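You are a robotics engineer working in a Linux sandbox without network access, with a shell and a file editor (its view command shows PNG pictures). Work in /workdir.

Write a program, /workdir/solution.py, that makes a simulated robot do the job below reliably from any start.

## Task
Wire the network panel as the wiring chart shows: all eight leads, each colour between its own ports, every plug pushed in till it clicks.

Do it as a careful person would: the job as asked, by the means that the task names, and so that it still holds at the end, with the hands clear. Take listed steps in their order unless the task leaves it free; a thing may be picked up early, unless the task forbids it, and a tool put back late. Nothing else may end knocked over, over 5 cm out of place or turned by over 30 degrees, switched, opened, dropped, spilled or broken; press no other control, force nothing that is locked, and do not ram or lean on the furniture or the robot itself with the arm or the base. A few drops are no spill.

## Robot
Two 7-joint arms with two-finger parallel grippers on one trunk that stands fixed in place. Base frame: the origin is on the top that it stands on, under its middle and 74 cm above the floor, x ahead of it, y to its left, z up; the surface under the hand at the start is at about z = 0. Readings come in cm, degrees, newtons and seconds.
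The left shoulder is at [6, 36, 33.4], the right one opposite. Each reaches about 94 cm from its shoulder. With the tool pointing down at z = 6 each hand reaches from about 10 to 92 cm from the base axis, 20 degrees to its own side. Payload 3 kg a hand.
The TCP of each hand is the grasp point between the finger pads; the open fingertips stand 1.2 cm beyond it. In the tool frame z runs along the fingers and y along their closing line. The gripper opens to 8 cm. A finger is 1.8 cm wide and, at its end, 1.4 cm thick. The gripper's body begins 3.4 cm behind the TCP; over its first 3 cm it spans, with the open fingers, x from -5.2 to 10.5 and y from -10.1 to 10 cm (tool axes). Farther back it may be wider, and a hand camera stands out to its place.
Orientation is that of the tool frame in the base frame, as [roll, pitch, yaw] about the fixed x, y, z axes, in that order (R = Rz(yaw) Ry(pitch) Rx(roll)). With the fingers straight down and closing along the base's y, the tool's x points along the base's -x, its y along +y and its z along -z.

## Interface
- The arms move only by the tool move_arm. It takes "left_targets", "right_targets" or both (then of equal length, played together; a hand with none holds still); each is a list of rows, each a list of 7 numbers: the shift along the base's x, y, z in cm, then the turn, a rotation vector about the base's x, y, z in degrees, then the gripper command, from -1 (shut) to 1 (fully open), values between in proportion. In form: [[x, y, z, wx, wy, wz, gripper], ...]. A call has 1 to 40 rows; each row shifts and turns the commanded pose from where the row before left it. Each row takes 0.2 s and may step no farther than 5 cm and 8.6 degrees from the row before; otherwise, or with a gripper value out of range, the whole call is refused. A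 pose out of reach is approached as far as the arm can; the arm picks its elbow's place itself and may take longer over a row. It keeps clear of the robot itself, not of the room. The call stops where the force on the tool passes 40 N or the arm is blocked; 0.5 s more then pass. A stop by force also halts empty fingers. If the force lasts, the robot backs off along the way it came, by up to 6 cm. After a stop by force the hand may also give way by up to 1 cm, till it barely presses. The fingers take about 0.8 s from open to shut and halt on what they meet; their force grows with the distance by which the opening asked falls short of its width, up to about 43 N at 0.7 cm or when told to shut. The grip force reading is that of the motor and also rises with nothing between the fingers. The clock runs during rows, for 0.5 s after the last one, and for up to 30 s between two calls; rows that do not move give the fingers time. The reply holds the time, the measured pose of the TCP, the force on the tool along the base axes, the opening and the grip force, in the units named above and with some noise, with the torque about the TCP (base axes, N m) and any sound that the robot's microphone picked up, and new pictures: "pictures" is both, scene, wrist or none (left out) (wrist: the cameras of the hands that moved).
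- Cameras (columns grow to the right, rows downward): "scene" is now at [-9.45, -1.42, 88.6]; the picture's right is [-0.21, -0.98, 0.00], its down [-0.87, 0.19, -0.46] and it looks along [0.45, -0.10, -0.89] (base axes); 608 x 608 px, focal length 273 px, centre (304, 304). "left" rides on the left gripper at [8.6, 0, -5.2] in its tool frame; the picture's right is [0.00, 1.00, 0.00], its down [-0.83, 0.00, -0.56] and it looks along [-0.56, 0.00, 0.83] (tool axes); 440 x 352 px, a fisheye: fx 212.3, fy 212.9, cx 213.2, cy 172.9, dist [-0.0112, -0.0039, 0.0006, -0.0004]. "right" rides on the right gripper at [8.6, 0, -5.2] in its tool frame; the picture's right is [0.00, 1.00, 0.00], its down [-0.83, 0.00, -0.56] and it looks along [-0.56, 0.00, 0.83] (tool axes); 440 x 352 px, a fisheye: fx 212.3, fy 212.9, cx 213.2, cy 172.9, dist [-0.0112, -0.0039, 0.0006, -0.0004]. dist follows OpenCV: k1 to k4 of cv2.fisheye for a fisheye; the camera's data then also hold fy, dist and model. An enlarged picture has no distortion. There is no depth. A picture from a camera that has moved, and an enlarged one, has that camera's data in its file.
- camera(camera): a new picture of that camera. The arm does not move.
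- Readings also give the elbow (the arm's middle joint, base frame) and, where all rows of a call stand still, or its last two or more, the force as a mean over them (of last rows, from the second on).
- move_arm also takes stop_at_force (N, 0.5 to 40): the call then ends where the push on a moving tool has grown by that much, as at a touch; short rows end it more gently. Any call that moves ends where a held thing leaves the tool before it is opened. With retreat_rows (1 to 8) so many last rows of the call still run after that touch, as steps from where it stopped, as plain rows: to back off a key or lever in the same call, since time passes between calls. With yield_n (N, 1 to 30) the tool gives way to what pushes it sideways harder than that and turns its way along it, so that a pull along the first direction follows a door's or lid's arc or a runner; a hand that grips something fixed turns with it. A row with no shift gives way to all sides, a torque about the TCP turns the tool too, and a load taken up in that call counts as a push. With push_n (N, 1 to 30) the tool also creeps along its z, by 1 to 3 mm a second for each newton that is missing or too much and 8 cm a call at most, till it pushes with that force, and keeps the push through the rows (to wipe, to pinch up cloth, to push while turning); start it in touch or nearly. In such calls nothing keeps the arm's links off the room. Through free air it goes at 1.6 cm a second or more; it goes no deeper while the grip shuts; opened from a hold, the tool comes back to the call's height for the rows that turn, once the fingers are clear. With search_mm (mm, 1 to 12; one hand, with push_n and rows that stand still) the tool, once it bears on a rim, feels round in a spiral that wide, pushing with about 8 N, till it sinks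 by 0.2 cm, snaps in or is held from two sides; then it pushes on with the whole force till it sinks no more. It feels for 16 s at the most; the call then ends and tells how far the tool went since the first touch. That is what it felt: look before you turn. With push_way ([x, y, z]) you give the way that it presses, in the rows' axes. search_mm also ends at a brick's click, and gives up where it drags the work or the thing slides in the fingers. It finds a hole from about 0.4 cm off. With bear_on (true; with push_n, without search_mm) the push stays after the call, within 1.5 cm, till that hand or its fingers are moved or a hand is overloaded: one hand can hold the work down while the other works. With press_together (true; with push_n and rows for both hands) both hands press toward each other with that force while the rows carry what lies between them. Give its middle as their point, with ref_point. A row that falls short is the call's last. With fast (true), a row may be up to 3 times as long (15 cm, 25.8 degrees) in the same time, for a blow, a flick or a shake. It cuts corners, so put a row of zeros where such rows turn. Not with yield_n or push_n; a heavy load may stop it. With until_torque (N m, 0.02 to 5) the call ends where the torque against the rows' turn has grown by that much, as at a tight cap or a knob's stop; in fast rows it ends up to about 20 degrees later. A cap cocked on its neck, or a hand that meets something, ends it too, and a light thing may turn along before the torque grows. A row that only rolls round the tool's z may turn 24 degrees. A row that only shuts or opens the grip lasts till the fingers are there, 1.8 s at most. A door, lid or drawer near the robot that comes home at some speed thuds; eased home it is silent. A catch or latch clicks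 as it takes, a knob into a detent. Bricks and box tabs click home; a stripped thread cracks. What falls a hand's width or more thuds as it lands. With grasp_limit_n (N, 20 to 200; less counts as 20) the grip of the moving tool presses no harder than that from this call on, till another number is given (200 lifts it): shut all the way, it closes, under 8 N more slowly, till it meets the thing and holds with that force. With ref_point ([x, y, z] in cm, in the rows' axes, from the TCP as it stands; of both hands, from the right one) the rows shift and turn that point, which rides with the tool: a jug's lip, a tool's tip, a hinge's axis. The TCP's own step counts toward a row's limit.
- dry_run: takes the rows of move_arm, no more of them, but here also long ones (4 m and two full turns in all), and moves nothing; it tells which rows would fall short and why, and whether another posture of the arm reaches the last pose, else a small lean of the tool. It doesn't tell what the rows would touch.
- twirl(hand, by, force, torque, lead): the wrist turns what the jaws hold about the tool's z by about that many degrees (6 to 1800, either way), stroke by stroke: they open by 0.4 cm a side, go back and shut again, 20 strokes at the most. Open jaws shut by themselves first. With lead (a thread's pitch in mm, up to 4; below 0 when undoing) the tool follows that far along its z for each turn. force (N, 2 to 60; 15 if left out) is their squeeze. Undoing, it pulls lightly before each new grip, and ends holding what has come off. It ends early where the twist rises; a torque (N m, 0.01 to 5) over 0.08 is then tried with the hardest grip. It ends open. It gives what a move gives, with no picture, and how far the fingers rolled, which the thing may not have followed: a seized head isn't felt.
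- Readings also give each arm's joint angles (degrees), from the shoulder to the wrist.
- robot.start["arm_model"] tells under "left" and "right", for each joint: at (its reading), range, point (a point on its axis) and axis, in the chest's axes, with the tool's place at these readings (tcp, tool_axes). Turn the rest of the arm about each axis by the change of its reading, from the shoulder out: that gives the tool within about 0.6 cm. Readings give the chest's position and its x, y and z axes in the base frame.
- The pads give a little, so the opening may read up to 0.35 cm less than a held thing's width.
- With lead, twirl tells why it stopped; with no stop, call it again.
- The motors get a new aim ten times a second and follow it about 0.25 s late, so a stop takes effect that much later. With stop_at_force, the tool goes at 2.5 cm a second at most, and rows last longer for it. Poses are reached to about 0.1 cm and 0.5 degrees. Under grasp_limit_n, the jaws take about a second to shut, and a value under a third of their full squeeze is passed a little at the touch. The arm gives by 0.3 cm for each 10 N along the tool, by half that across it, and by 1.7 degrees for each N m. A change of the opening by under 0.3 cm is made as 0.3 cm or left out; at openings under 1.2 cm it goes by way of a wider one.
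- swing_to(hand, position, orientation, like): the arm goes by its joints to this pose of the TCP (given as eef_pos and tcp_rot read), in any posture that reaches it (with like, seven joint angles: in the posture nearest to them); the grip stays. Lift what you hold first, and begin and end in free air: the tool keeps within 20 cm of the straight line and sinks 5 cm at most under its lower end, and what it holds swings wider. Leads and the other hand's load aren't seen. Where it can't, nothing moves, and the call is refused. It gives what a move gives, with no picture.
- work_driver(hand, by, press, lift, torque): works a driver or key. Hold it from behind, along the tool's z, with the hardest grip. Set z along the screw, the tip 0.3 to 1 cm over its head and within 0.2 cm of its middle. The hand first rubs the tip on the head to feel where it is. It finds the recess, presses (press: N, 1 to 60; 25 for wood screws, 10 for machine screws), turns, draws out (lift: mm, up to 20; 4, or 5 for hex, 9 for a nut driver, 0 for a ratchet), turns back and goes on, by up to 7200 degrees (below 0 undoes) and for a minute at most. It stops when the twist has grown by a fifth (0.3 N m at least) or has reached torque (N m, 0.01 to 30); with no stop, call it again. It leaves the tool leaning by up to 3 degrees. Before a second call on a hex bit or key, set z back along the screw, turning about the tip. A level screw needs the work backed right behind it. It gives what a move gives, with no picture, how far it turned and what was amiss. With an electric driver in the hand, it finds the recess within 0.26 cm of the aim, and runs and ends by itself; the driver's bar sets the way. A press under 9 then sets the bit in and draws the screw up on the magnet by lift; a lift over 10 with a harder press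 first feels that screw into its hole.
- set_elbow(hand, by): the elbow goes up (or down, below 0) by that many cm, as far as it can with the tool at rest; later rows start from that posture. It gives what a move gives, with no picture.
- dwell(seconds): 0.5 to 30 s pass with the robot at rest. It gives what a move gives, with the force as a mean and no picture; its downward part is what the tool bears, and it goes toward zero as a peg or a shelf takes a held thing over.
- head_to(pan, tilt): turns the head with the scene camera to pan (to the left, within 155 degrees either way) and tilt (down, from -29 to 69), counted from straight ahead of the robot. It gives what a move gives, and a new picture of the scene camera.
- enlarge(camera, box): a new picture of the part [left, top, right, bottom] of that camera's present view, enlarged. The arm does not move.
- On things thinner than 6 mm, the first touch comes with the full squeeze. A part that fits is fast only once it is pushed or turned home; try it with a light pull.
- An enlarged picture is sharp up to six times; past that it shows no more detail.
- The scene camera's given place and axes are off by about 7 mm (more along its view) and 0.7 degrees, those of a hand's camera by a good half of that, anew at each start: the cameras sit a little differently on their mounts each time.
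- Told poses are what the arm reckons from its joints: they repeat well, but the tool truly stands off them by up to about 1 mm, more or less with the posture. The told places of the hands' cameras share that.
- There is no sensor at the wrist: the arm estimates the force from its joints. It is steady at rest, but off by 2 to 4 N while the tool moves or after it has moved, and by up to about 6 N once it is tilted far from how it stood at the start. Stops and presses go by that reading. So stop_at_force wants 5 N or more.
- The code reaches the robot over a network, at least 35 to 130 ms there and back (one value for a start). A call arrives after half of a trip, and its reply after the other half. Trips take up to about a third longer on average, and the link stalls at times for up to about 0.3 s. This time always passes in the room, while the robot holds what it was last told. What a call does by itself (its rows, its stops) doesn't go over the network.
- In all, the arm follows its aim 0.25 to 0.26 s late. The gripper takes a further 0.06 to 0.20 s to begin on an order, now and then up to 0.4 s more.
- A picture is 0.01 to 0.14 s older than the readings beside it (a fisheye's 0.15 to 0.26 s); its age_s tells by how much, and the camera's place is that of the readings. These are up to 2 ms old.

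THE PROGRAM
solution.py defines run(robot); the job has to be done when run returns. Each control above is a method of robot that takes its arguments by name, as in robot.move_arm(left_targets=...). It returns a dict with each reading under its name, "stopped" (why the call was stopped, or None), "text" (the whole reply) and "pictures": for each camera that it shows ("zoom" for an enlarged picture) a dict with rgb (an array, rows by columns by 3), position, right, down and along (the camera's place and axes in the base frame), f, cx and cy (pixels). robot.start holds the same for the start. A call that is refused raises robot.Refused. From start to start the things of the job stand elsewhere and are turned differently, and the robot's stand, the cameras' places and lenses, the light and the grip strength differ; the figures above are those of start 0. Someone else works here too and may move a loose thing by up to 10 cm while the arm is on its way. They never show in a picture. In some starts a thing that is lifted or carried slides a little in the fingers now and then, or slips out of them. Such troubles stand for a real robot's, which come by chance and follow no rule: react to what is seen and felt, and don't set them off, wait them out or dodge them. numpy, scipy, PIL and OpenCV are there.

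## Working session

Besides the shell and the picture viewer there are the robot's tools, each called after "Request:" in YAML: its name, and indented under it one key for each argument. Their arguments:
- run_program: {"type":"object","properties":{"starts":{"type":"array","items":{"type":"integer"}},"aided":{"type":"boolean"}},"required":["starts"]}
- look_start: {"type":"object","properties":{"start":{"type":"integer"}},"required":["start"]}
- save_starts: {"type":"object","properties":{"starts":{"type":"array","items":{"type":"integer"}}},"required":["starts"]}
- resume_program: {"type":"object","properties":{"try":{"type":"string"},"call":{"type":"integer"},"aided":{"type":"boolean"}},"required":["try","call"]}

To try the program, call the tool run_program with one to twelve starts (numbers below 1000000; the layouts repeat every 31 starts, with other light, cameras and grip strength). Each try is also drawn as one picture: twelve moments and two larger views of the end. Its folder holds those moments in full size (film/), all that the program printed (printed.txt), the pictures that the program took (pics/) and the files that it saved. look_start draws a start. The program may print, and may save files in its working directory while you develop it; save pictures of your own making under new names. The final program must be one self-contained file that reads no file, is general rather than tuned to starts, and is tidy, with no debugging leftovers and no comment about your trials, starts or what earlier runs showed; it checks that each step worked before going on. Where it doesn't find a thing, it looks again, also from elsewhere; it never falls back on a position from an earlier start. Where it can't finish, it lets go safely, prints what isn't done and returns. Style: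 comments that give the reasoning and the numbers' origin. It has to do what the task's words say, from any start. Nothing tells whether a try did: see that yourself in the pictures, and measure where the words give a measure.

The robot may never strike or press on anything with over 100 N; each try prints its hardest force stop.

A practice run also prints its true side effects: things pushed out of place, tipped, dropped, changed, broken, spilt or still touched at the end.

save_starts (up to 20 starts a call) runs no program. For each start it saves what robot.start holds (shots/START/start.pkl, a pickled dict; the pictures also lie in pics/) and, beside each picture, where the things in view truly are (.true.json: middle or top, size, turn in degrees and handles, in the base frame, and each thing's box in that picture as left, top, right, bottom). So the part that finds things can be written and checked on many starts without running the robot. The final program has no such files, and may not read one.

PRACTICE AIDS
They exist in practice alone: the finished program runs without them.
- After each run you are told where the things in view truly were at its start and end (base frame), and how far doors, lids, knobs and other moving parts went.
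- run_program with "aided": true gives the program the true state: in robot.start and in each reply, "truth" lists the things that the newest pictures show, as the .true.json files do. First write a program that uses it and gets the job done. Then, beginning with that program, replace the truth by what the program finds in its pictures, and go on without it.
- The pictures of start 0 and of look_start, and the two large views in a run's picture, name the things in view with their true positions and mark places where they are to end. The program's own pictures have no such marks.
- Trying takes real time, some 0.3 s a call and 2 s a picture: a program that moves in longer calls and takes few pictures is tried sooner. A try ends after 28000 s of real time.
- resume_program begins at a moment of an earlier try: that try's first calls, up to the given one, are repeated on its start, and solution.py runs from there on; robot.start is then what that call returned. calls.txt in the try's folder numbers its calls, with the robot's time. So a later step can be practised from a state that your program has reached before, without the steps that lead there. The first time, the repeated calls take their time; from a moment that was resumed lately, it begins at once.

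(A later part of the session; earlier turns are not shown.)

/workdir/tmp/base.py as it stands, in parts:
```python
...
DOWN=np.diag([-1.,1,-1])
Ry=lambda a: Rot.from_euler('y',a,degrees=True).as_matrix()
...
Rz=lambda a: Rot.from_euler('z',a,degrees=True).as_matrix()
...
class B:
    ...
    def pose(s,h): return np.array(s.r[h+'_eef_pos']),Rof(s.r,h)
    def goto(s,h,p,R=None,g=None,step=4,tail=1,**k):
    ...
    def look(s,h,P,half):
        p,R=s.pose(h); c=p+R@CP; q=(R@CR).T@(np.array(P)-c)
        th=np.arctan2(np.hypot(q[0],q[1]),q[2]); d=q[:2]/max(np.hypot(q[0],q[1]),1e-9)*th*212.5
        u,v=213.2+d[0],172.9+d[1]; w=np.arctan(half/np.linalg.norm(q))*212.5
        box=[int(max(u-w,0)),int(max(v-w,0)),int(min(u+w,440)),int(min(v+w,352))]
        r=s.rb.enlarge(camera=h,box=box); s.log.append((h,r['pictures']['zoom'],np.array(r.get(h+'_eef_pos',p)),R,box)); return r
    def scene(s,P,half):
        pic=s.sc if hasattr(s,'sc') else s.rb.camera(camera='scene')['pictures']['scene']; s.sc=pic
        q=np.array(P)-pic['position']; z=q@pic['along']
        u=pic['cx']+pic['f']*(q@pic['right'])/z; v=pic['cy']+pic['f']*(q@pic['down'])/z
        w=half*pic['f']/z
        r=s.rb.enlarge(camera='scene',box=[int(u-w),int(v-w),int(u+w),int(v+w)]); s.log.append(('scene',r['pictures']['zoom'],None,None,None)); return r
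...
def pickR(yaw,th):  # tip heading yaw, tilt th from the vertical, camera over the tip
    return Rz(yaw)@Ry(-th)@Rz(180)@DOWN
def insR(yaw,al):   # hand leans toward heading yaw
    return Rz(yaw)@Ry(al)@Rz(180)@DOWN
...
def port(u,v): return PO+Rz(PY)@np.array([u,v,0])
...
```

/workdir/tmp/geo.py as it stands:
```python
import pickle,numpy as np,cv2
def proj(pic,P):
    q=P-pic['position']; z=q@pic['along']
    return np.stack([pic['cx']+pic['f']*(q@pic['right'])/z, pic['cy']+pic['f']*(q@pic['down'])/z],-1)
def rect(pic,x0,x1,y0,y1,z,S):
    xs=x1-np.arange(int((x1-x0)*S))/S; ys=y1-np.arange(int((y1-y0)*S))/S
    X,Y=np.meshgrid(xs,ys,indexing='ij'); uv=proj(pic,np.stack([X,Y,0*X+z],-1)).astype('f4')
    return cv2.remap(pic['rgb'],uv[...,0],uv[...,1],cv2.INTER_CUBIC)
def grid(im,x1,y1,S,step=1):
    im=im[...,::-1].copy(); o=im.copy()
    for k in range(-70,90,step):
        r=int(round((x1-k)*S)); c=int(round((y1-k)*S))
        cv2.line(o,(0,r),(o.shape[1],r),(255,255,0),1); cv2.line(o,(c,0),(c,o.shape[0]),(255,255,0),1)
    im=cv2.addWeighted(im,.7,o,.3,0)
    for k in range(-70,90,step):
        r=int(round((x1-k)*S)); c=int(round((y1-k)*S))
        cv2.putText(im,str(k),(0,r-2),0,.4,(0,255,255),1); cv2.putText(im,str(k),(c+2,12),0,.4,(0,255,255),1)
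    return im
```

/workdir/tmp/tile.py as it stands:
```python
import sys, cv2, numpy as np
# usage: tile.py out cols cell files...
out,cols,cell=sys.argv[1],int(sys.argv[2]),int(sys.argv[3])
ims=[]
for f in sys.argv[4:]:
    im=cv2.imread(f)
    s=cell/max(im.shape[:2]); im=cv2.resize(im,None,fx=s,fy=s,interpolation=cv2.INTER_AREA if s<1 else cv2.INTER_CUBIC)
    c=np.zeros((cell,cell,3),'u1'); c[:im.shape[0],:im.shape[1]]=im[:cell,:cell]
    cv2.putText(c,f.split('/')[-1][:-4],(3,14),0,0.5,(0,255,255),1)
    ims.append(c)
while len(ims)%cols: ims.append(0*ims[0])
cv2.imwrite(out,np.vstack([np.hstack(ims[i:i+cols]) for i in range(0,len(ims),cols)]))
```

View /workdir/tmp/a.png

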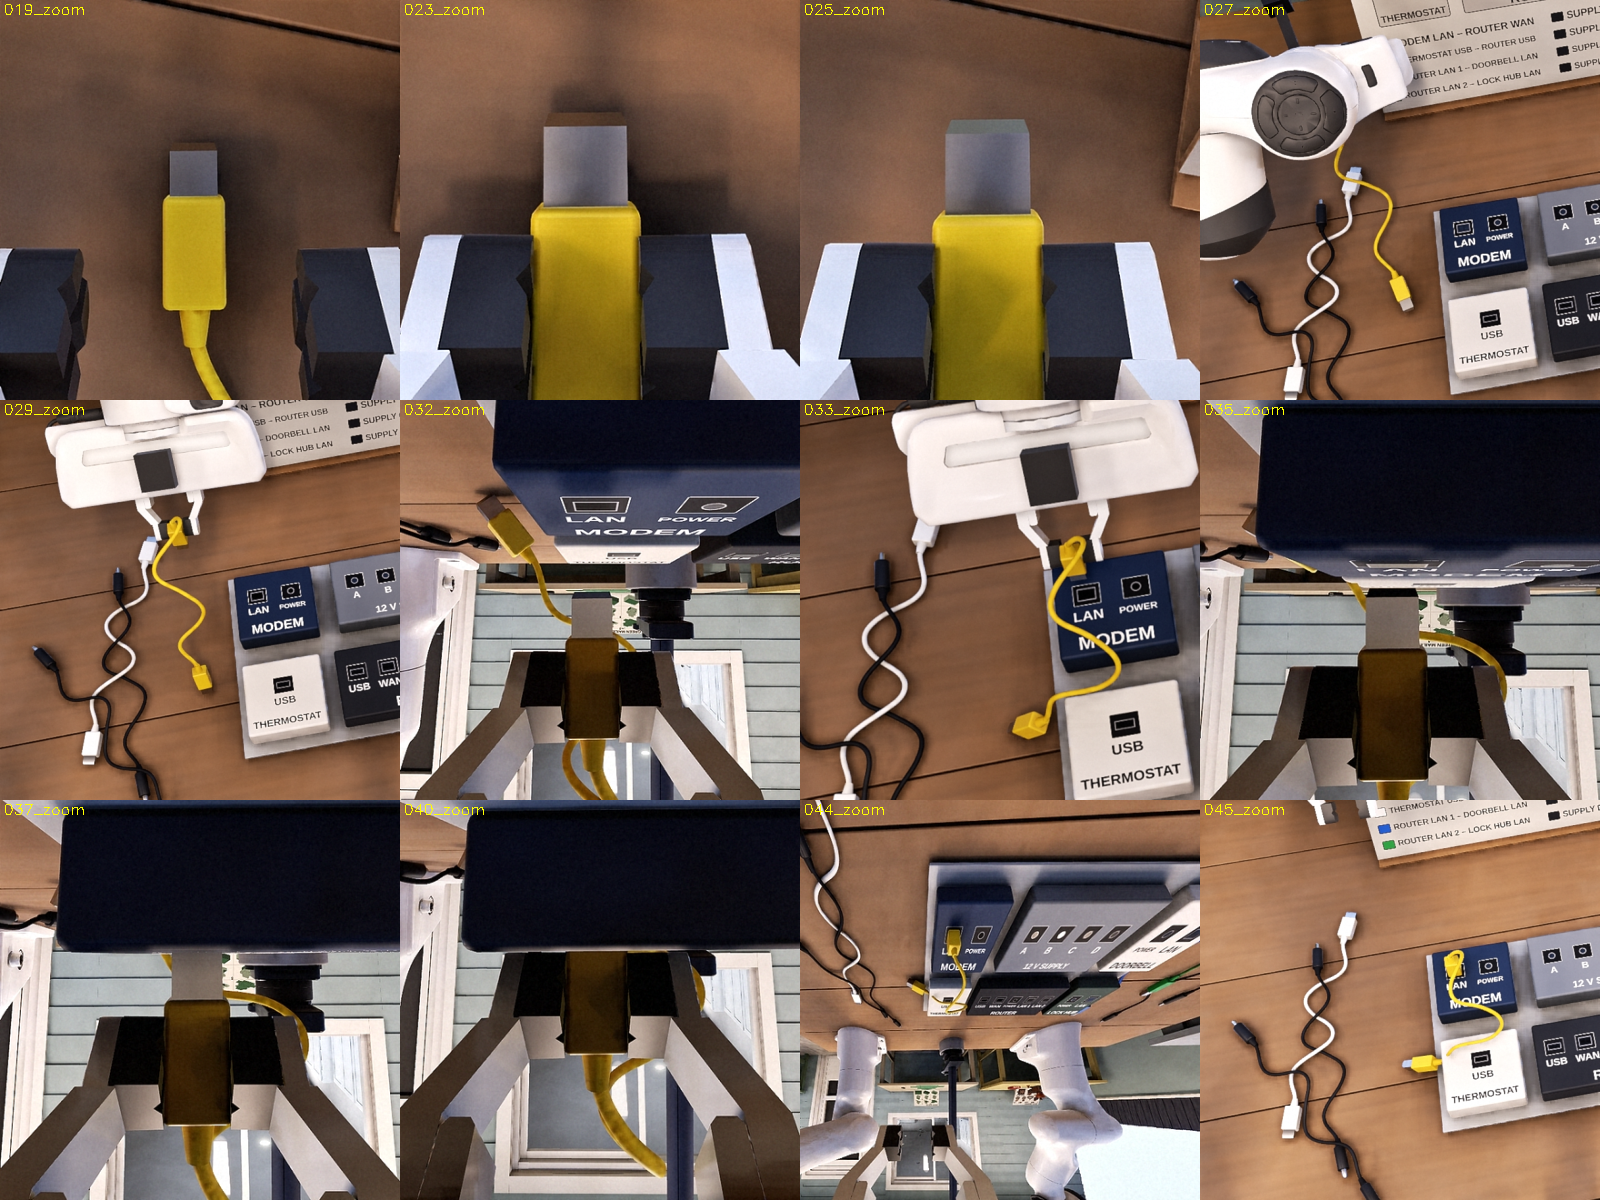

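```bash
cd /workdir
cp tmp/base.py solution.py; cat >> solution.py <<'E'
def run(robot):
    b=B(robot); h='left'
    b.goto('right',[40,-40,30],DOWN)
    b.via(h,[55,25,15],pickR(12,45),[-90,-180],g=-.2)
    t=Rz(12)@[1,0,0]; front=np.array([55.03,20.9,0])+1.1*t
    P=front-1.7*t+[0,0,1.55]; R=pickR(12,45)
    b.goto(h,P+[0,0,6],R)
    b.goto(h,P,step=1.5); b.goto(h,P,g=-1,tail=5)
    b.goto(h,[46,17,18],step=2); b.goto(h,[48,12,36],pickR(0,45),step=2)
    # right camera looks along +y
    R2=Rz(90)@Ry(-56)@DOWN; R2=Rz(-90)@Ry(90)@Rz(0)@Ry(34)@DOWN
    for i in range(4):
        b.scene([42,12,20],16); print(b.r['clock']); b.r=robot.dwell(seconds=0.7 if i<2 else 2.3)
    b.goto('right',[42,-12,22],Rz(-90)@Ry(45)@Rz(180)@Rz(180)@DOWN) if 0 else None
    b.goto('right',[42,-20,25],Rz(90)@DOWN); b.goto('right',[42,-14,25],Rz(90)@Ry(-45)@DOWN)
    b.look('right',[42,12,23],18)
    b.goto(h,[48,12,33],pickR(0,0),step=2,tail=8); b.look('right',[42,12,23],18)
    b.goto(h,[48,12,30],insR(0,45),step=2,tail=8); b.look('right',[42,12,23],18); b.scene([42,12,20],16)
    b.look('right',[0,0,20],35)
    b.goto('right',[42,-20,25],Rz(90)@DOWN); b.goto('right',[40,-40,30],DOWN)
    b.look('right',[0,0,0],35)
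    Q=port(11.2,16.5)+Rz(PY)@np.array([0.8,0,1.7]); R=insR(PY,45)
    b.goto(h,Q+[3,16,20],R,step=2); b.goto(h,Q+[3,12,8],R,step=2)
    b.goto(h,Q+[0,0,4],R,step=2)
    b.goto(h,Q+[0,0,1.6],R,tail=2)
    for k in range(9):
        b.goto(h,Q+[0,0,1.4-.2*k],R,step=.2,tail=3)
    b.push(h,[0,0,-1],20); b.scene([35,14,5],22)
    p,_=b.pose(h)
    for k in range(8):
        b.goto(h,p+[0,0,.3+.2*k],R,step=.2,tail=3)
    b.scene([35,14,5],22)
    pickle.dump(b.log,open('log.pkl','wb'))
E
```

```text
(no output)
```

Request:
run_program:
  starts: [0]

```text
start 0: the program ran to its end; ended at 86 s after 54 calls; force stops 0; side effects: np yellow lead b is still touched; picture: runs/008_start0/film.png
truly, at the start (base frame, cm): yellow network lead middle [42.9, 17.8, 0.2]; yellow network plug middle [30.8, 15.6, 0.7], turned -78.0 degrees; yellow network plug middle [55.0, 20.9, 0.7], turned -78.0 degrees; white usb lead middle [36.7, 24.4, 0.3]; white usb plug middle [25.2, 27.8, 0.5], turned -102.0 degrees; white usb plug middle [48.0, 20.4, 0.5], turned -109.0 degrees; black power lead middle [32.0, 23.9, 0.4]; black power plug middle [19.6, 22.8, 0.6], turned -83.0 degrees; black power plug middle [44.3, 24.1, 0.7], turned -91.0 degrees; black power lead middle [25.9, 26.0, 0.9]; black power plug middle [15.1, 20.0, 0.6], turned 115.0 degrees; black power plug middle [36.4, 32.6, 0.6], turned 125.0 degrees; blue network lead middle [32.0, -30.8, 0.2]; blue network plug middle [19.6, -30.8, 0.7], turned -90.0 degrees; blue network plug middle [44.4, -30.8, 0.7], turned -90.0 degrees; green network lead middle [38.5, -39.1, 0.2]
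truly, at the end (base frame, cm): yellow network lead middle [33.3, 11.3, 4.8]; yellow network plug middle [35.0, 20.7, 0.8], turned -133.0 degrees; yellow network plug middle [37.8, 8.2, 6.2], turned -92.0 degrees; white usb lead middle [36.7, 24.4, 0.3]; white usb plug middle [25.2, 27.8, 0.5], turned -102.0 degrees; white usb plug middle [48.0, 20.4, 0.5], turned -109.0 degrees; black power lead middle [32.0, 23.9, 0.4]; black power plug middle [19.6, 22.8, 0.6], turned -83.0 degrees; black power plug middle [44.3, 24.1, 0.7], turned -91.0 degrees; black power lead middle [25.9, 26.0, 0.9]; black power plug middle [15.1, 20.0, 0.6], turned 115.0 degrees; black power plug middle [36.4, 32.5, 0.6], turned 124.0 degrees; blue network lead middle [32.0, -30.8, 0.2]; blue network plug middle [19.6, -30.8, 0.7], turned -90.0 degrees; blue network plug middle [44.4, -30.8, 0.7], turned -90.0 degrees; green network lead middle [38.5, -39.1, 0.2]
3.0] None []
20.5
22.1
23.5
26.7
33.0 right [42.0, -20.07, 25.11] [179.8, -0.1, -89.9] op 8.0 F [-0.9, -1.1, -0.7] None []
35.0 right [42.03, -14.08, 24.96] [-179.4, 45.3, -90.2] op 8.0 F [1.0, -2.0, 0.1] None []
38.5 left [47.98, 12.01, 33.02] [-179.8, 0.0, -0.3] op 1.42 F [-1.1, -0.5, -0.2] None []
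42.1 left [48.01, 12.01, 30.03] [179.9, 45.0, 0.2] op 1.42 F [0.3, -0.6, -0.1] None []
44.5 right [41.94, -20.04, 25.05] [179.4, 0.2, -90.1] op 8.0 F [-0.8, 0.7, -1.5] None []
47.8 right [40.02, -39.96, 29.98] [180.0, -0.3, -180.0] op 8.0 F [-1.1, 0.0, -1.7] None []
50.3 left [41.64, 24.14, 25.05] [-179.8, 45.1, -1.1] op 1.42 F [1.1, -1.4, -0.1] None []
52.5 left [41.77, 20.21, 13.11] [-179.8, 45.1, -1.1] op 1.42 F [-0.4, -1.9, 1.1] None []
54.8 left [38.62, 8.1, 9.09] [-179.8, 45.1, -1.1] op 1.42 F [1.7, -2.0, -0.2] None []
56.0 left [38.72, 8.21, 6.69] [179.8, 45.0, -1.1] op 1.42 F [1.5, -1.1, 0.8] None []
57.4 left [38.69, 8.16, 6.51] [179.8, 45.0, -1.1] op 1.42 F [2.0, -2.1, -0.2] None []
59.0 left [38.69, 8.13, 6.33] [179.8, 45.0, -1.6] op 1.42 F [2.4, -0.5, 1.0] None []
60.6 left [38.67, 8.17, 6.14] [-179.7, 45.0, -0.8] op 1.42 F [-1.6, -2.2, 3.6] None []
62.3 left [38.69, 8.14, 5.97] [-179.7, 45.2, -0.8] op 1.42 F [-3.0, -1.3, 4.9] None []
63.9 left [38.64, 8.15, 5.65] [179.5, 44.8, -1.6] op 1.42 F [-2.6, -1.3, 4.8] None []
65.3 left [38.65, 8.13, 5.6] [-179.9, 45.1, -1.3] op 1.42 F [-3.4, -1.6, 6.3] None []
67.0 left [38.67, 8.14, 5.5] [180.0, 45.3, -1.4] op 1.42 F [-5.5, -2.5, 12.0] None []
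68.8 left [38.65, 8.16, 5.01] [179.6, 44.9, -1.2] op 1.42 F [-3.9, -3.8, 12.8] None ['heard: snap']
70.2 left [38.67, 8.14, 5.0] [-179.8, 45.2, -0.9] op 1.42 F [-7.1, -3.1, 17.2] None []
72.4 left [38.68, 8.14, 4.99] [-179.8, 45.3, -0.9] op 1.42 F [-8.2, -2.3, 20.6] None []
74.2 left [38.66, 8.13, 5.0] [-179.7, 44.9, -0.9] op 1.42 F [-5.9, -4.1, 10.0] None []
76.0 left [38.65, 8.15, 5.02] [179.9, 44.6, -1.1] op 1.42 F [-1.1, -7.1, -6.2] None []
78.0 left [38.65, 8.16, 5.83] [179.6, 44.8, -1.8] op 1.42 F [-3.4, -6.3, -3.1] None []
79.5 left [38.72, 8.13, 5.97] [-179.8, 45.4, -0.9] op 1.42 F [-6.2, -5.4, -0.2] None ['heard: pop']
80.9 left [38.87, 8.19, 6.21] [180.0, 44.7, -1.2] op 1.42 F [-2.5, -5.4, 1.4] None []
82.5 left [38.78, 8.23, 6.3] [-179.7, 44.6, -1.0] op 1.42 F [0.9, -2.3, 1.2] None []
84.2 left [38.71, 8.16, 6.48] [179.9, 45.2, -1.4] op 1.42 F [0.0, -1.4, -0.7] None []
85.8 left [38.61, 8.2, 6.67] [179.9, 45.2, -1.4] op 1.42 F [-0.3, -0.9, -1.0] None []
```

```bash
cd /workdir; P=runs/008_start0/pics; python3 tmp/tile.py tmp/a.png 4 400 $(ls $P/*zoom.png | head -16)
```

```text
(no output)
```

View /workdir/tmp/a.png

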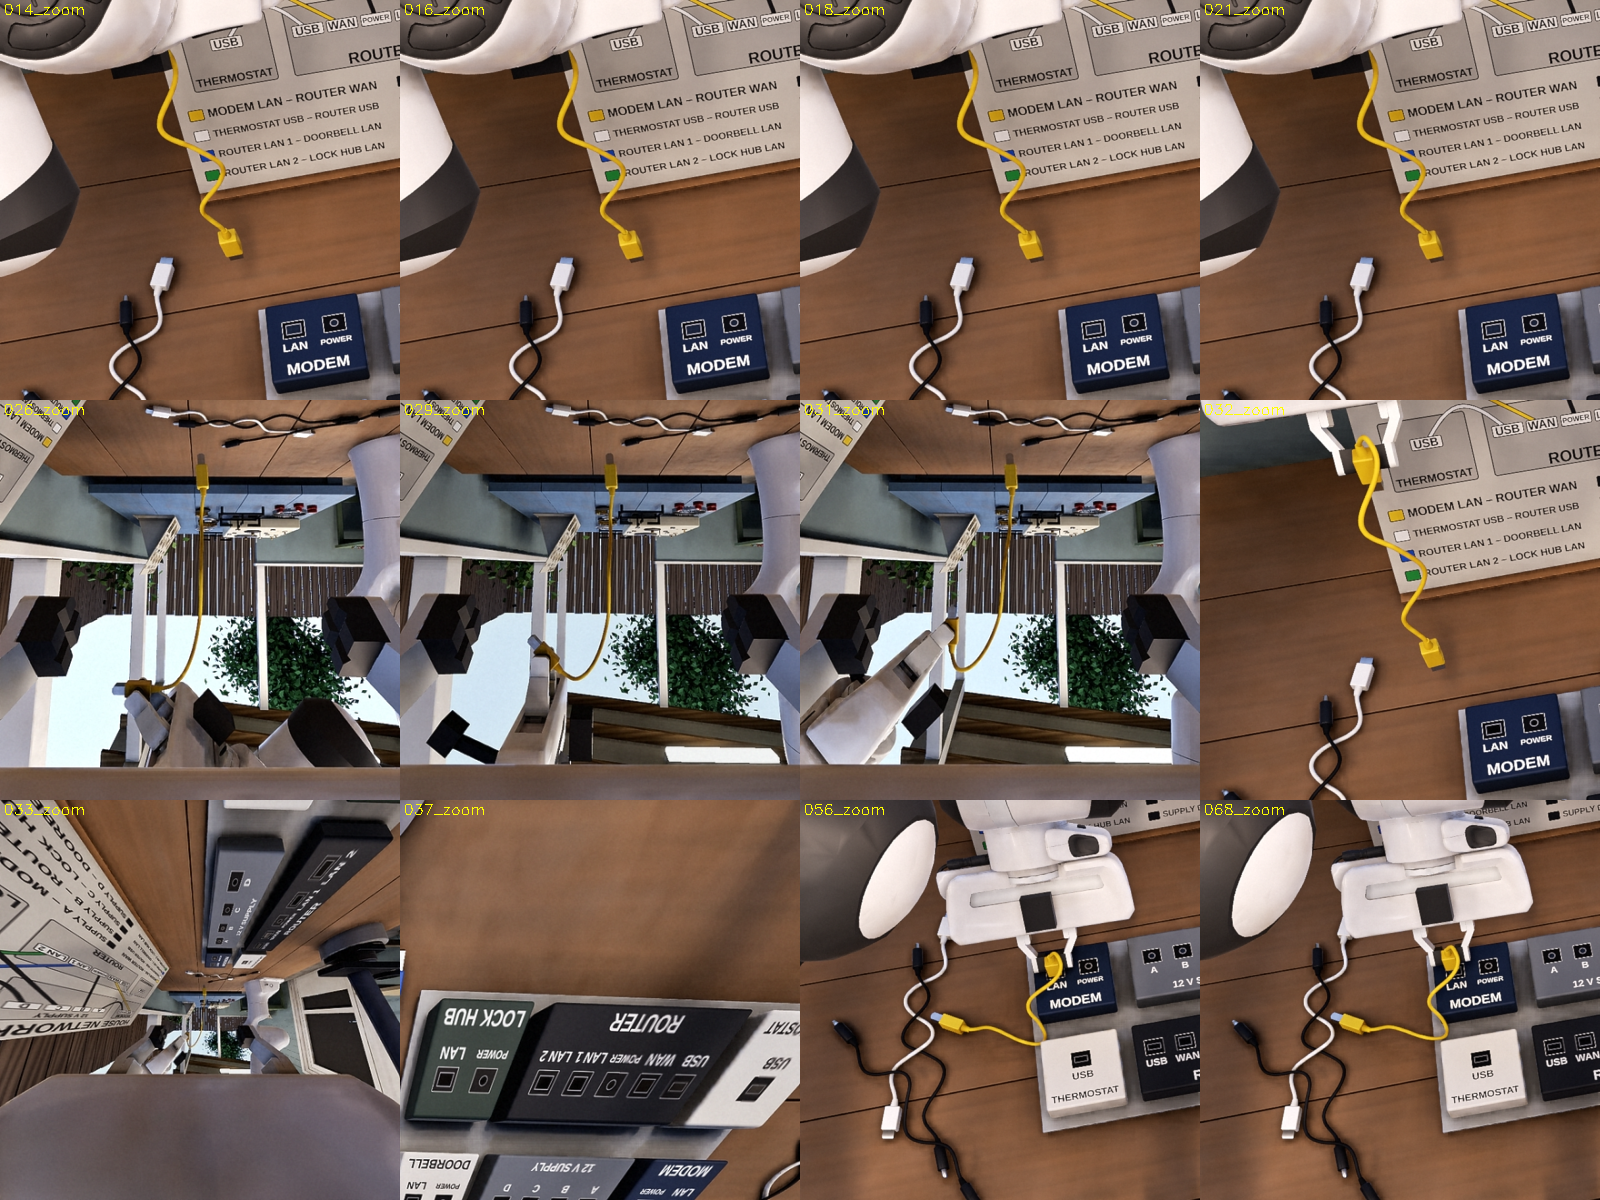

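```bash
cd /workdir
cp tmp/base.py solution.py; cat >> solution.py <<'E'
def run(robot):
    b=B(robot); h='left'
    b.goto('right',[40,-50,30],DOWN)
    b.via(h,[55,25,15],pickR(12,45),[-90,-180],g=-.2)
    t=Rz(12)@[1,0,0]; front=np.array([55.03,20.9,0])+1.1*t
    P=front-1.9*t+[0,0,1.55]; R=pickR(12,45)
    b.goto(h,P+[0,0,6],R)
    b.goto(h,P,step=1.5); b.goto(h,P,g=-1,tail=5,grasp_limit_n=20); print(b.r['left_grip_force'])
    b.goto(h,[46,17,18],step=2); b.look(h,b.pose(h)[0],3)
    R=insR(PY,20); W=port(-5.1,14.8)
    tt=R@[.707,0,.707]; nn=R@[.707,0,-.707]
    tip=3.2*tt-.9*nn
    Q=W+[-1.2,0,-1.0]-tip
    b.goto(h,Q+[0,6,22],R);b.goto(h,Q+[0,0,5],R); b.goto(h,Q,R,tail=3); b.look(h,b.pose(h)[0],3)
    for k in range(8):
        b.goto(h,Q+[.6+.25*k,0,0],R,step=.15,tail=3); print(b.r['left_wrist_torque'])
        if k in(3,7): b.look(h,b.pose(h)[0],3)
    b.goto(h,Q,R,tail=3);b.goto(h,Q+[0,0,6],R,tail=3,grasp_limit_n=200); b.look(h,b.pose(h)[0],3)
    print(b.r['left_grip_force'])
    b.goto('right',[30,-25,25],Rz(90)@DOWN)
    b.goto(h,[33,8,22],insR(0,0),tail=3)
    b.goto('right',[33,-12,18],Rz(90)@Ry(-45)@DOWN,tail=3); b.look('right',[33,8,21],5)
    pickle.dump(b.log,open('log.pkl','wb'))
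E
```

```text
(no output)
```

Request:
run_program:
  starts: [0]

```text
start 0: the program ran to its end; ended at 52 s after 30 calls; force stops 0; side effects: np yellow lead b is still touched; picture: runs/009_start0/film.png
truly, at the start (base frame, cm): yellow network lead middle [42.9, 17.8, 0.2]; yellow network plug middle [30.8, 15.6, 0.7], turned -78.0 degrees; yellow network plug middle [55.0, 20.9, 0.7], turned -78.0 degrees; white usb lead middle [36.7, 24.4, 0.3]; white usb plug middle [25.2, 27.8, 0.5], turned -102.0 degrees; white usb plug middle [48.0, 20.4, 0.5], turned -109.0 degrees; black power lead middle [32.0, 23.9, 0.4]; black power plug middle [19.6, 22.8, 0.6], turned -83.0 degrees; black power plug middle [44.3, 24.1, 0.7], turned -91.0 degrees; black power lead middle [25.9, 26.0, 0.9]; black power plug middle [15.1, 20.0, 0.6], turned 115.0 degrees; black power plug middle [36.4, 32.6, 0.6], turned 125.0 degrees; blue network lead middle [32.0, -30.8, 0.2]; blue network plug middle [19.6, -30.8, 0.7], turned -90.0 degrees; blue network plug middle [44.4, -30.8, 0.7], turned -90.0 degrees; green network lead middle [38.5, -39.1, 0.2]
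truly, at the end (base frame, cm): yellow network lead middle [25.8, 7.7, 16.8]; yellow network plug middle [21.4, 8.2, 4.8], turned -91.0 degrees; yellow network plug middle [32.3, 7.9, 20.8], turned -90.0 degrees; white usb lead middle [36.7, 24.4, 0.3]; white usb plug middle [25.2, 27.8, 0.5], turned -102.0 degrees; white usb plug middle [48.0, 20.4, 0.5], turned -109.0 degrees; black power lead middle [32.0, 23.9, 0.4]; black power plug middle [19.6, 22.8, 0.6], turned -83.0 degrees; black power plug middle [44.3, 24.1, 0.7], turned -91.0 degrees; black power lead middle [25.9, 26.0, 0.9]; black power plug middle [15.1, 20.0, 0.6], turned 115.0 degrees; black power plug middle [36.4, 32.6, 0.6], turned 125.0 degrees; blue network lead middle [32.0, -30.8, 0.2]; blue network plug middle [19.6, -30.8, 0.7], turned -90.0 degrees; blue network plug middle [44.4, -30.8, 0.7], turned -90.0 degrees; green network lead middle [38.5, -39.1, 0.2]
2.0 right [40.0, -50.0, 29.99] [179.9, -0.1, -179.9] op 8.0 F [-0.8, 0.1, -0.5] None []
5.0 left [55.05, 25.08, 14.96] [-179.8, 0.2, 89.9] op 8.0 F [-1.5, -0.5, -0.3] None []
8.1 left [55.05, 25.01, 14.99] [179.8, -0.1, 0.0] op 8.0 F [-0.5, -2.3, -1.1] None []
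10.3 left [54.99, 25.01, 15.05] [179.8, -45.2, 12.2] op 3.22 F [-3.2, -2.0, -3.5] None []
11.8 left [54.2, 20.65, 7.49] [-180.0, -45.1, 12.1] op 3.22 F [-1.8, -1.5, -2.6] None []
13.4 left [54.22, 20.8, 1.56] [-180.0, -45.1, 12.1] op 3.22 F [-1.7, 0.9, -3.6] None []
16.4 left [54.3, 20.67, 1.57] [-179.9, -44.8, 12.1] op 1.45 F [-2.7, -1.0, -2.4] None []
17.5
19.2 left [45.96, 17.04, 17.95] [-179.9, -44.8, 12.0] op 1.45 F [-1.0, -1.8, -3.4] None []
22.0 left [19.84, 12.75, 27.64] [179.7, 19.9, -1.6] op 1.45 F [-1.5, 0.1, 0.0] None []
23.8 left [19.85, 6.87, 10.67] [-179.8, 20.0, -1.0] op 1.45 F [-0.1, -1.1, 0.4] None []
25.4 left [19.8, 6.8, 5.73] [-179.8, 20.0, -1.0] op 1.45 F [0.1, -1.5, 2.2] None []
27.8 left [20.44, 6.9, 5.68] [-179.8, 20.0, -1.0] op 1.45 F [-0.6, -2.0, 1.2] None []
[0.16, -0.07, 0.06]
29.4 left [20.61, 6.85, 5.68] [179.7, 20.2, -1.2] op 1.45 F [-3.1, -1.7, 1.1] None []
[0.05, -0.03, -0.02]
31.2 left [20.84, 6.76, 5.67] [-179.8, 20.0, -1.2] op 1.45 F [-5.6, -1.4, 2.8] None []
[0.15, 0.05, -0.05]
33.1 left [21.12, 6.8, 5.73] [-179.9, 19.9, -1.2] op 1.45 F [-5.6, -2.2, 2.1] None []
[0.06, 0.16, -0.01]
35.1 left [21.51, 6.83, 5.59] [179.5, 20.2, -1.6] op 1.45 F [-3.8, -1.9, 2.0] None []
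[0.11, 0.22, -0.08]
36.7 left [21.64, 6.86, 5.68] [179.9, 19.8, -1.0] op 1.45 F [-3.8, -2.3, 0.4] None []
[0.15, 0.2, -0.09]
38.3 left [21.91, 6.85, 5.69] [-180.0, 20.1, -1.1] op 1.45 F [-4.9, -1.4, 1.0] None []
[0.02, 0.18, 0.05]
40.0 left [22.11, 6.83, 5.66] [-180.0, 20.1, -1.1] op 1.45 F [-6.7, -1.4, 1.4] None []
[-0.07, 0.12, 0.05]
41.5 left [20.05, 6.82, 5.73] [-179.6, 19.5, -1.4] op 1.45 F [0.1, 0.1, -0.9] None []
43.1 left [19.78, 6.88, 11.64] [180.0, 20.1, -1.1] op 1.42 F [0.7, -1.9, 0.8] None []
42.4
46.5 right [30.02, -25.06, 24.97] [179.9, 0.3, -90.1] op 8.0 F [-1.2, -0.5, -0.4] None []
48.7 left [32.95, 7.92, 22.04] [180.0, -0.2, -0.2] op 1.42 F [-2.2, -2.4, -1.5] None []
51.6 right [33.06, -12.01, 18.0] [179.8, 44.9, -90.2] op 8.0 F [0.2, -0.8, 0.7] None []
```

```bash
cd /workdir; P=runs/009_start0/pics; python3 tmp/tile.py tmp/a.png 3 400 $(ls $P/*zoom.png | head -16)
```

```text
(no output)
```

View /workdir/tmp/a.png

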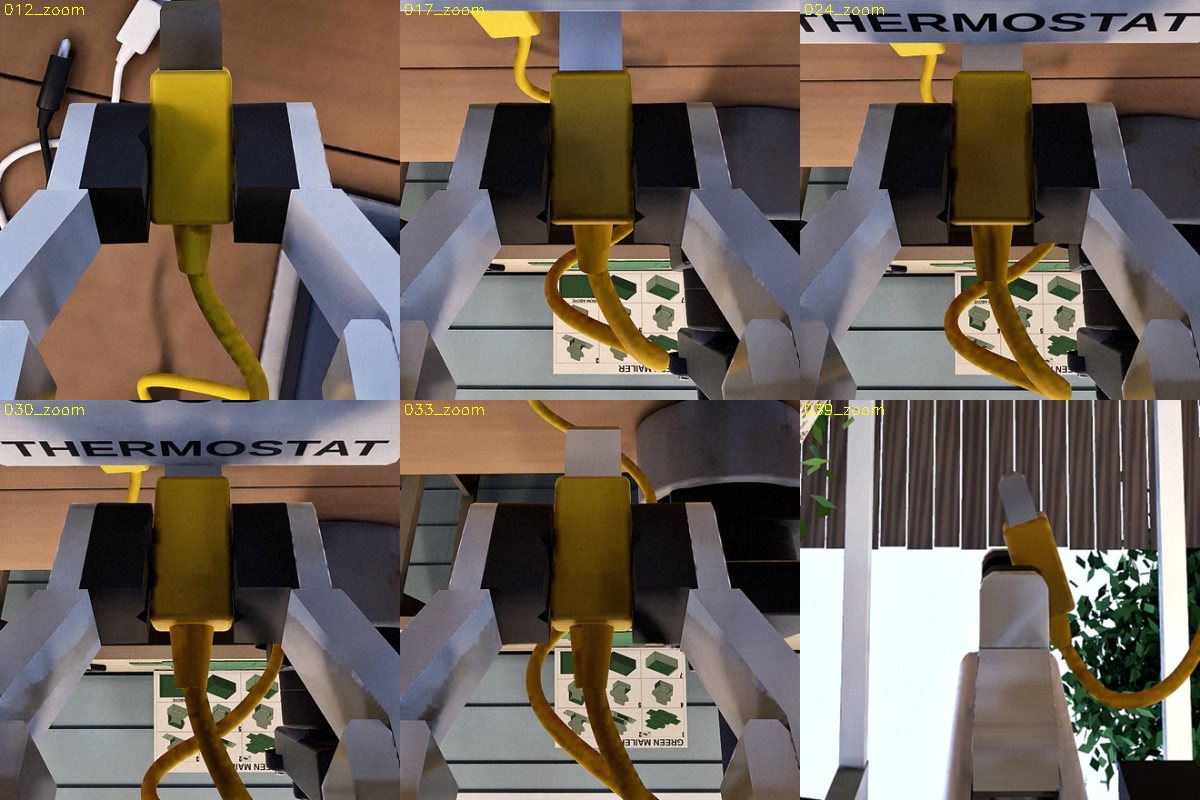

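```bash
cd /workdir
cp tmp/base.py solution.py; cat >> solution.py <<'E'
def run(robot):
    b=B(robot); h='left'
    b.goto('right',[40,-50,30],DOWN)
    b.via(h,[55,25,15],pickR(12,45),[-90,-180],g=-.25)
    for c,yaw,off,z,tip,v in [([55.03,20.9,0],12,1.1,.65,1.3,16.5),([44.3,24.1,0],-1,1.25,.6,.95,12.7)]:
        t=Rz(yaw)@[1,0,0]; front=np.array(c)+off*t
        P=front-1.8*t+[0,0,1.55]; R=pickR(yaw,45)
        b.goto(h,P+[0,0,6],R,g=-.4)
        b.goto(h,P,step=1.5,stop_at_force=10); b.goto(h,P,g=-1,tail=5); d=b.pose(h)[0][2]-z
        b.goto(h,P+[0,0,15],step=2); b.look(h,b.pose(h)[0]+t,3)
        R=insR(PY,45); T=port(11.2,v); Q=T+Rz(PY)@np.array([d,0,1.8+tip])
        b.goto(h,Q+[0,4,15],R); b.goto(h,Q+[0,0,2],R); b.look(h,b.pose(h)[0]-[1,0,1],3)
        for du,dv,da in [(.1,0,0),(.2,0,0),(-.1,0,0),(-.2,0,0),(0,.15,0),(0,-.15,0),(0,0,5),(0,0,-5),(.35,0,0)]:
            print('try',du,dv,da)
            tp=T+[du,dv,0]; q=tp+Ry(da)@(Q-T); R2=Ry(da)@R
            b.goto(h,q+[0,0,.4],R2,tail=2)
            b.goto(h,q+[0,0,-tip-.5],R2,step=.15,stop_at_force=9,tail=0)
            print('   depth',round(q[2]-b.pose(h)[0][2],2))
            if du==.35:
                b.push(h,[0,0,-1],20,search_mm=4); print('   depth',round(q[2]-b.pose(h)[0][2],2))
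            else: b.goto(h,b.pose(h)[0]+[0,0,1.8],step=.5)
        b.look(h,b.pose(h)[0]-[1,0,1],3)
        p,_=b.pose(h); b.goto(h,p+[0,0,.3],g=2.1/4-1,tail=3)
        b.goto(h,p-5*R[:,2]); b.goto(h,p-5*R[:,2]+[0,5,14]); b.scene([35,14,5],18)
E
```

```text
(no output)
```

Request:
run_program:
  starts: [0]

```text
start 0: the program ran to its end; ended at 149 s after 85 calls; force stops 0; side effects: none; picture: runs/010_start0/film.png
truly, at the start (base frame, cm): yellow network lead middle [42.9, 17.8, 0.2]; yellow network plug middle [30.8, 15.6, 0.7], turned -78.0 degrees; yellow network plug middle [55.0, 20.9, 0.7], turned -78.0 degrees; white usb lead middle [36.7, 24.4, 0.3]; white usb plug middle [25.2, 27.8, 0.5], turned -102.0 degrees; white usb plug middle [48.0, 20.4, 0.5], turned -109.0 degrees; black power lead middle [32.0, 23.9, 0.4]; black power plug middle [19.6, 22.8, 0.6], turned -83.0 degrees; black power plug middle [44.3, 24.1, 0.7], turned -91.0 degrees; black power lead middle [25.9, 26.0, 0.9]; black power plug middle [15.1, 20.0, 0.6], turned 115.0 degrees; black power plug middle [36.4, 32.6, 0.6], turned 125.0 degrees; blue network lead middle [32.0, -30.8, 0.2]; blue network plug middle [19.6, -30.8, 0.7], turned -90.0 degrees; blue network plug middle [44.4, -30.8, 0.7], turned -90.0 degrees; green network lead middle [38.5, -39.1, 0.2]
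truly, at the end (base frame, cm): yellow network lead middle [31.1, 7.2, 6.3]; yellow network plug middle [31.1, 13.3, 1.5], turned -143.0 degrees; yellow network plug middle [37.9, 8.1, 4.5], turned -91.0 degrees; white usb lead middle [36.6, 18.1, 0.2]; white usb plug middle [27.7, 24.5, 0.5], turned -145.0 degrees; white usb plug middle [47.9, 19.1, 0.5], turned -70.0 degrees; black power lead middle [31.6, 5.9, 6.4]; black power plug middle [32.2, 12.7, 0.9], turned 180.0 degrees; black power plug middle [37.8, 4.2, 5.2], turned -80.0 degrees; black power lead middle [29.4, 24.2, 0.9]; black power plug middle [18.4, 19.4, 0.6], turned 104.0 degrees; black power plug middle [37.8, 32.5, 0.6], turned 143.0 degrees; blue network lead middle [32.0, -30.8, 0.2]; blue network plug middle [19.6, -30.8, 0.7], turned -90.0 degrees; blue network plug middle [44.4, -30.8, 0.7], turned -90.0 degrees; green network lead middle [38.5, -39.1, 0.2]
ot"]
   depth 0.12
125.3 left [38.81, 4.19, 7.84] [-179.8, 45.1, -1.3] op 1.07 F [0.4, -1.2, 0.2] None []
try 0 0 5
126.5 left [38.99, 4.33, 6.44] [179.5, 49.8, -1.0] op 1.07 F [-0.1, 0.8, 0.3] None []
128.9 left [39.0, 4.35, 5.72] [179.6, 50.0, -1.5] op 1.07 F [0.9, 0.5, 0.8] stopped in row 9 (left hand): the force on the tool changed by as much as was asked; the commanded pose now lies on the row's line, as far along as the tool got ["stopped in row 9 (left hand): the force on the tool changed by as much as was asked; the commanded pose now lies on the row's line, as far along as the tool got"]
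   depth 0.33
130.5 left [39.0, 4.34, 7.56] [179.6, 50.1, -1.5] op 1.07 F [0.9, -0.2, 1.2] None []
try 0 0 -5
131.9 left [38.58, 4.39, 6.6] [-179.9, 40.0, -1.2] op 1.07 F [0.4, -1.2, 0.2] None []
134.1 left [38.55, 4.33, 5.99] [-179.9, 40.1, -1.1] op 1.07 F [-0.8, -1.7, 3.7] stopped in row 8 (left hand): the force on the tool changed by as much as was asked; the commanded pose now lies on the row's line, as far along as the tool got ["stopped in row 8 (left hand): the force on the tool changed by as much as was asked; the commanded pose now lies on the row's line, as far along as the tool got"]
   depth 0.23
135.7 left [38.54, 4.35, 7.73] [-179.9, 40.0, -1.2] op 1.07 F [0.4, -1.7, -0.4] None []
try 0.35 0 0
136.9 left [39.18, 4.39, 6.49] [-179.6, 45.0, -0.7] op 1.07 F [1.6, -0.9, 0.8] None []
138.9 left [39.22, 4.4, 6.11] [-179.6, 45.0, -0.7] op 1.07 F [2.0, -1.5, 0.6] stopped in row 6 (left hand): the force on the tool changed by as much as was asked; the commanded pose now lies on the row's line, as far along as the tool got ["stopped in row 6 (left hand): the force on the tool changed by as much as was asked; the commanded pose now lies on the row's line, as far along as the tool got"]
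   depth 0.04
144.6 left [38.92, 4.34, 5.55] [-179.6, 46.9, -0.1] op 1.07 F [1.3, -0.8, 4.1] stopped in row 8 (left hand): it sank and bears again, or is held from two sides; the commanded pose is now the measured one ['the left tool went since the first touch: [-0.31, -0.06, -0.56]', 'stopped in row 8 (left hand): it sank and bears again, or is held from two sides; the commanded pose is now the measured one']
   depth 0.6
146.1 left [38.89, 4.33, 5.81] [-179.6, 46.9, -0.1] op 2.09 F [0.6, 0.2, 0.9] None []
147.3 left [42.47, 4.3, 9.14] [-179.6, 46.9, 0.0] op 2.09 F [-0.8, -1.0, 0.6] None []
148.9 left [42.47, 9.25, 23.02] [-179.6, 46.9, 0.0] op 2.09 F [-0.3, -1.4, -1.6] None []
```

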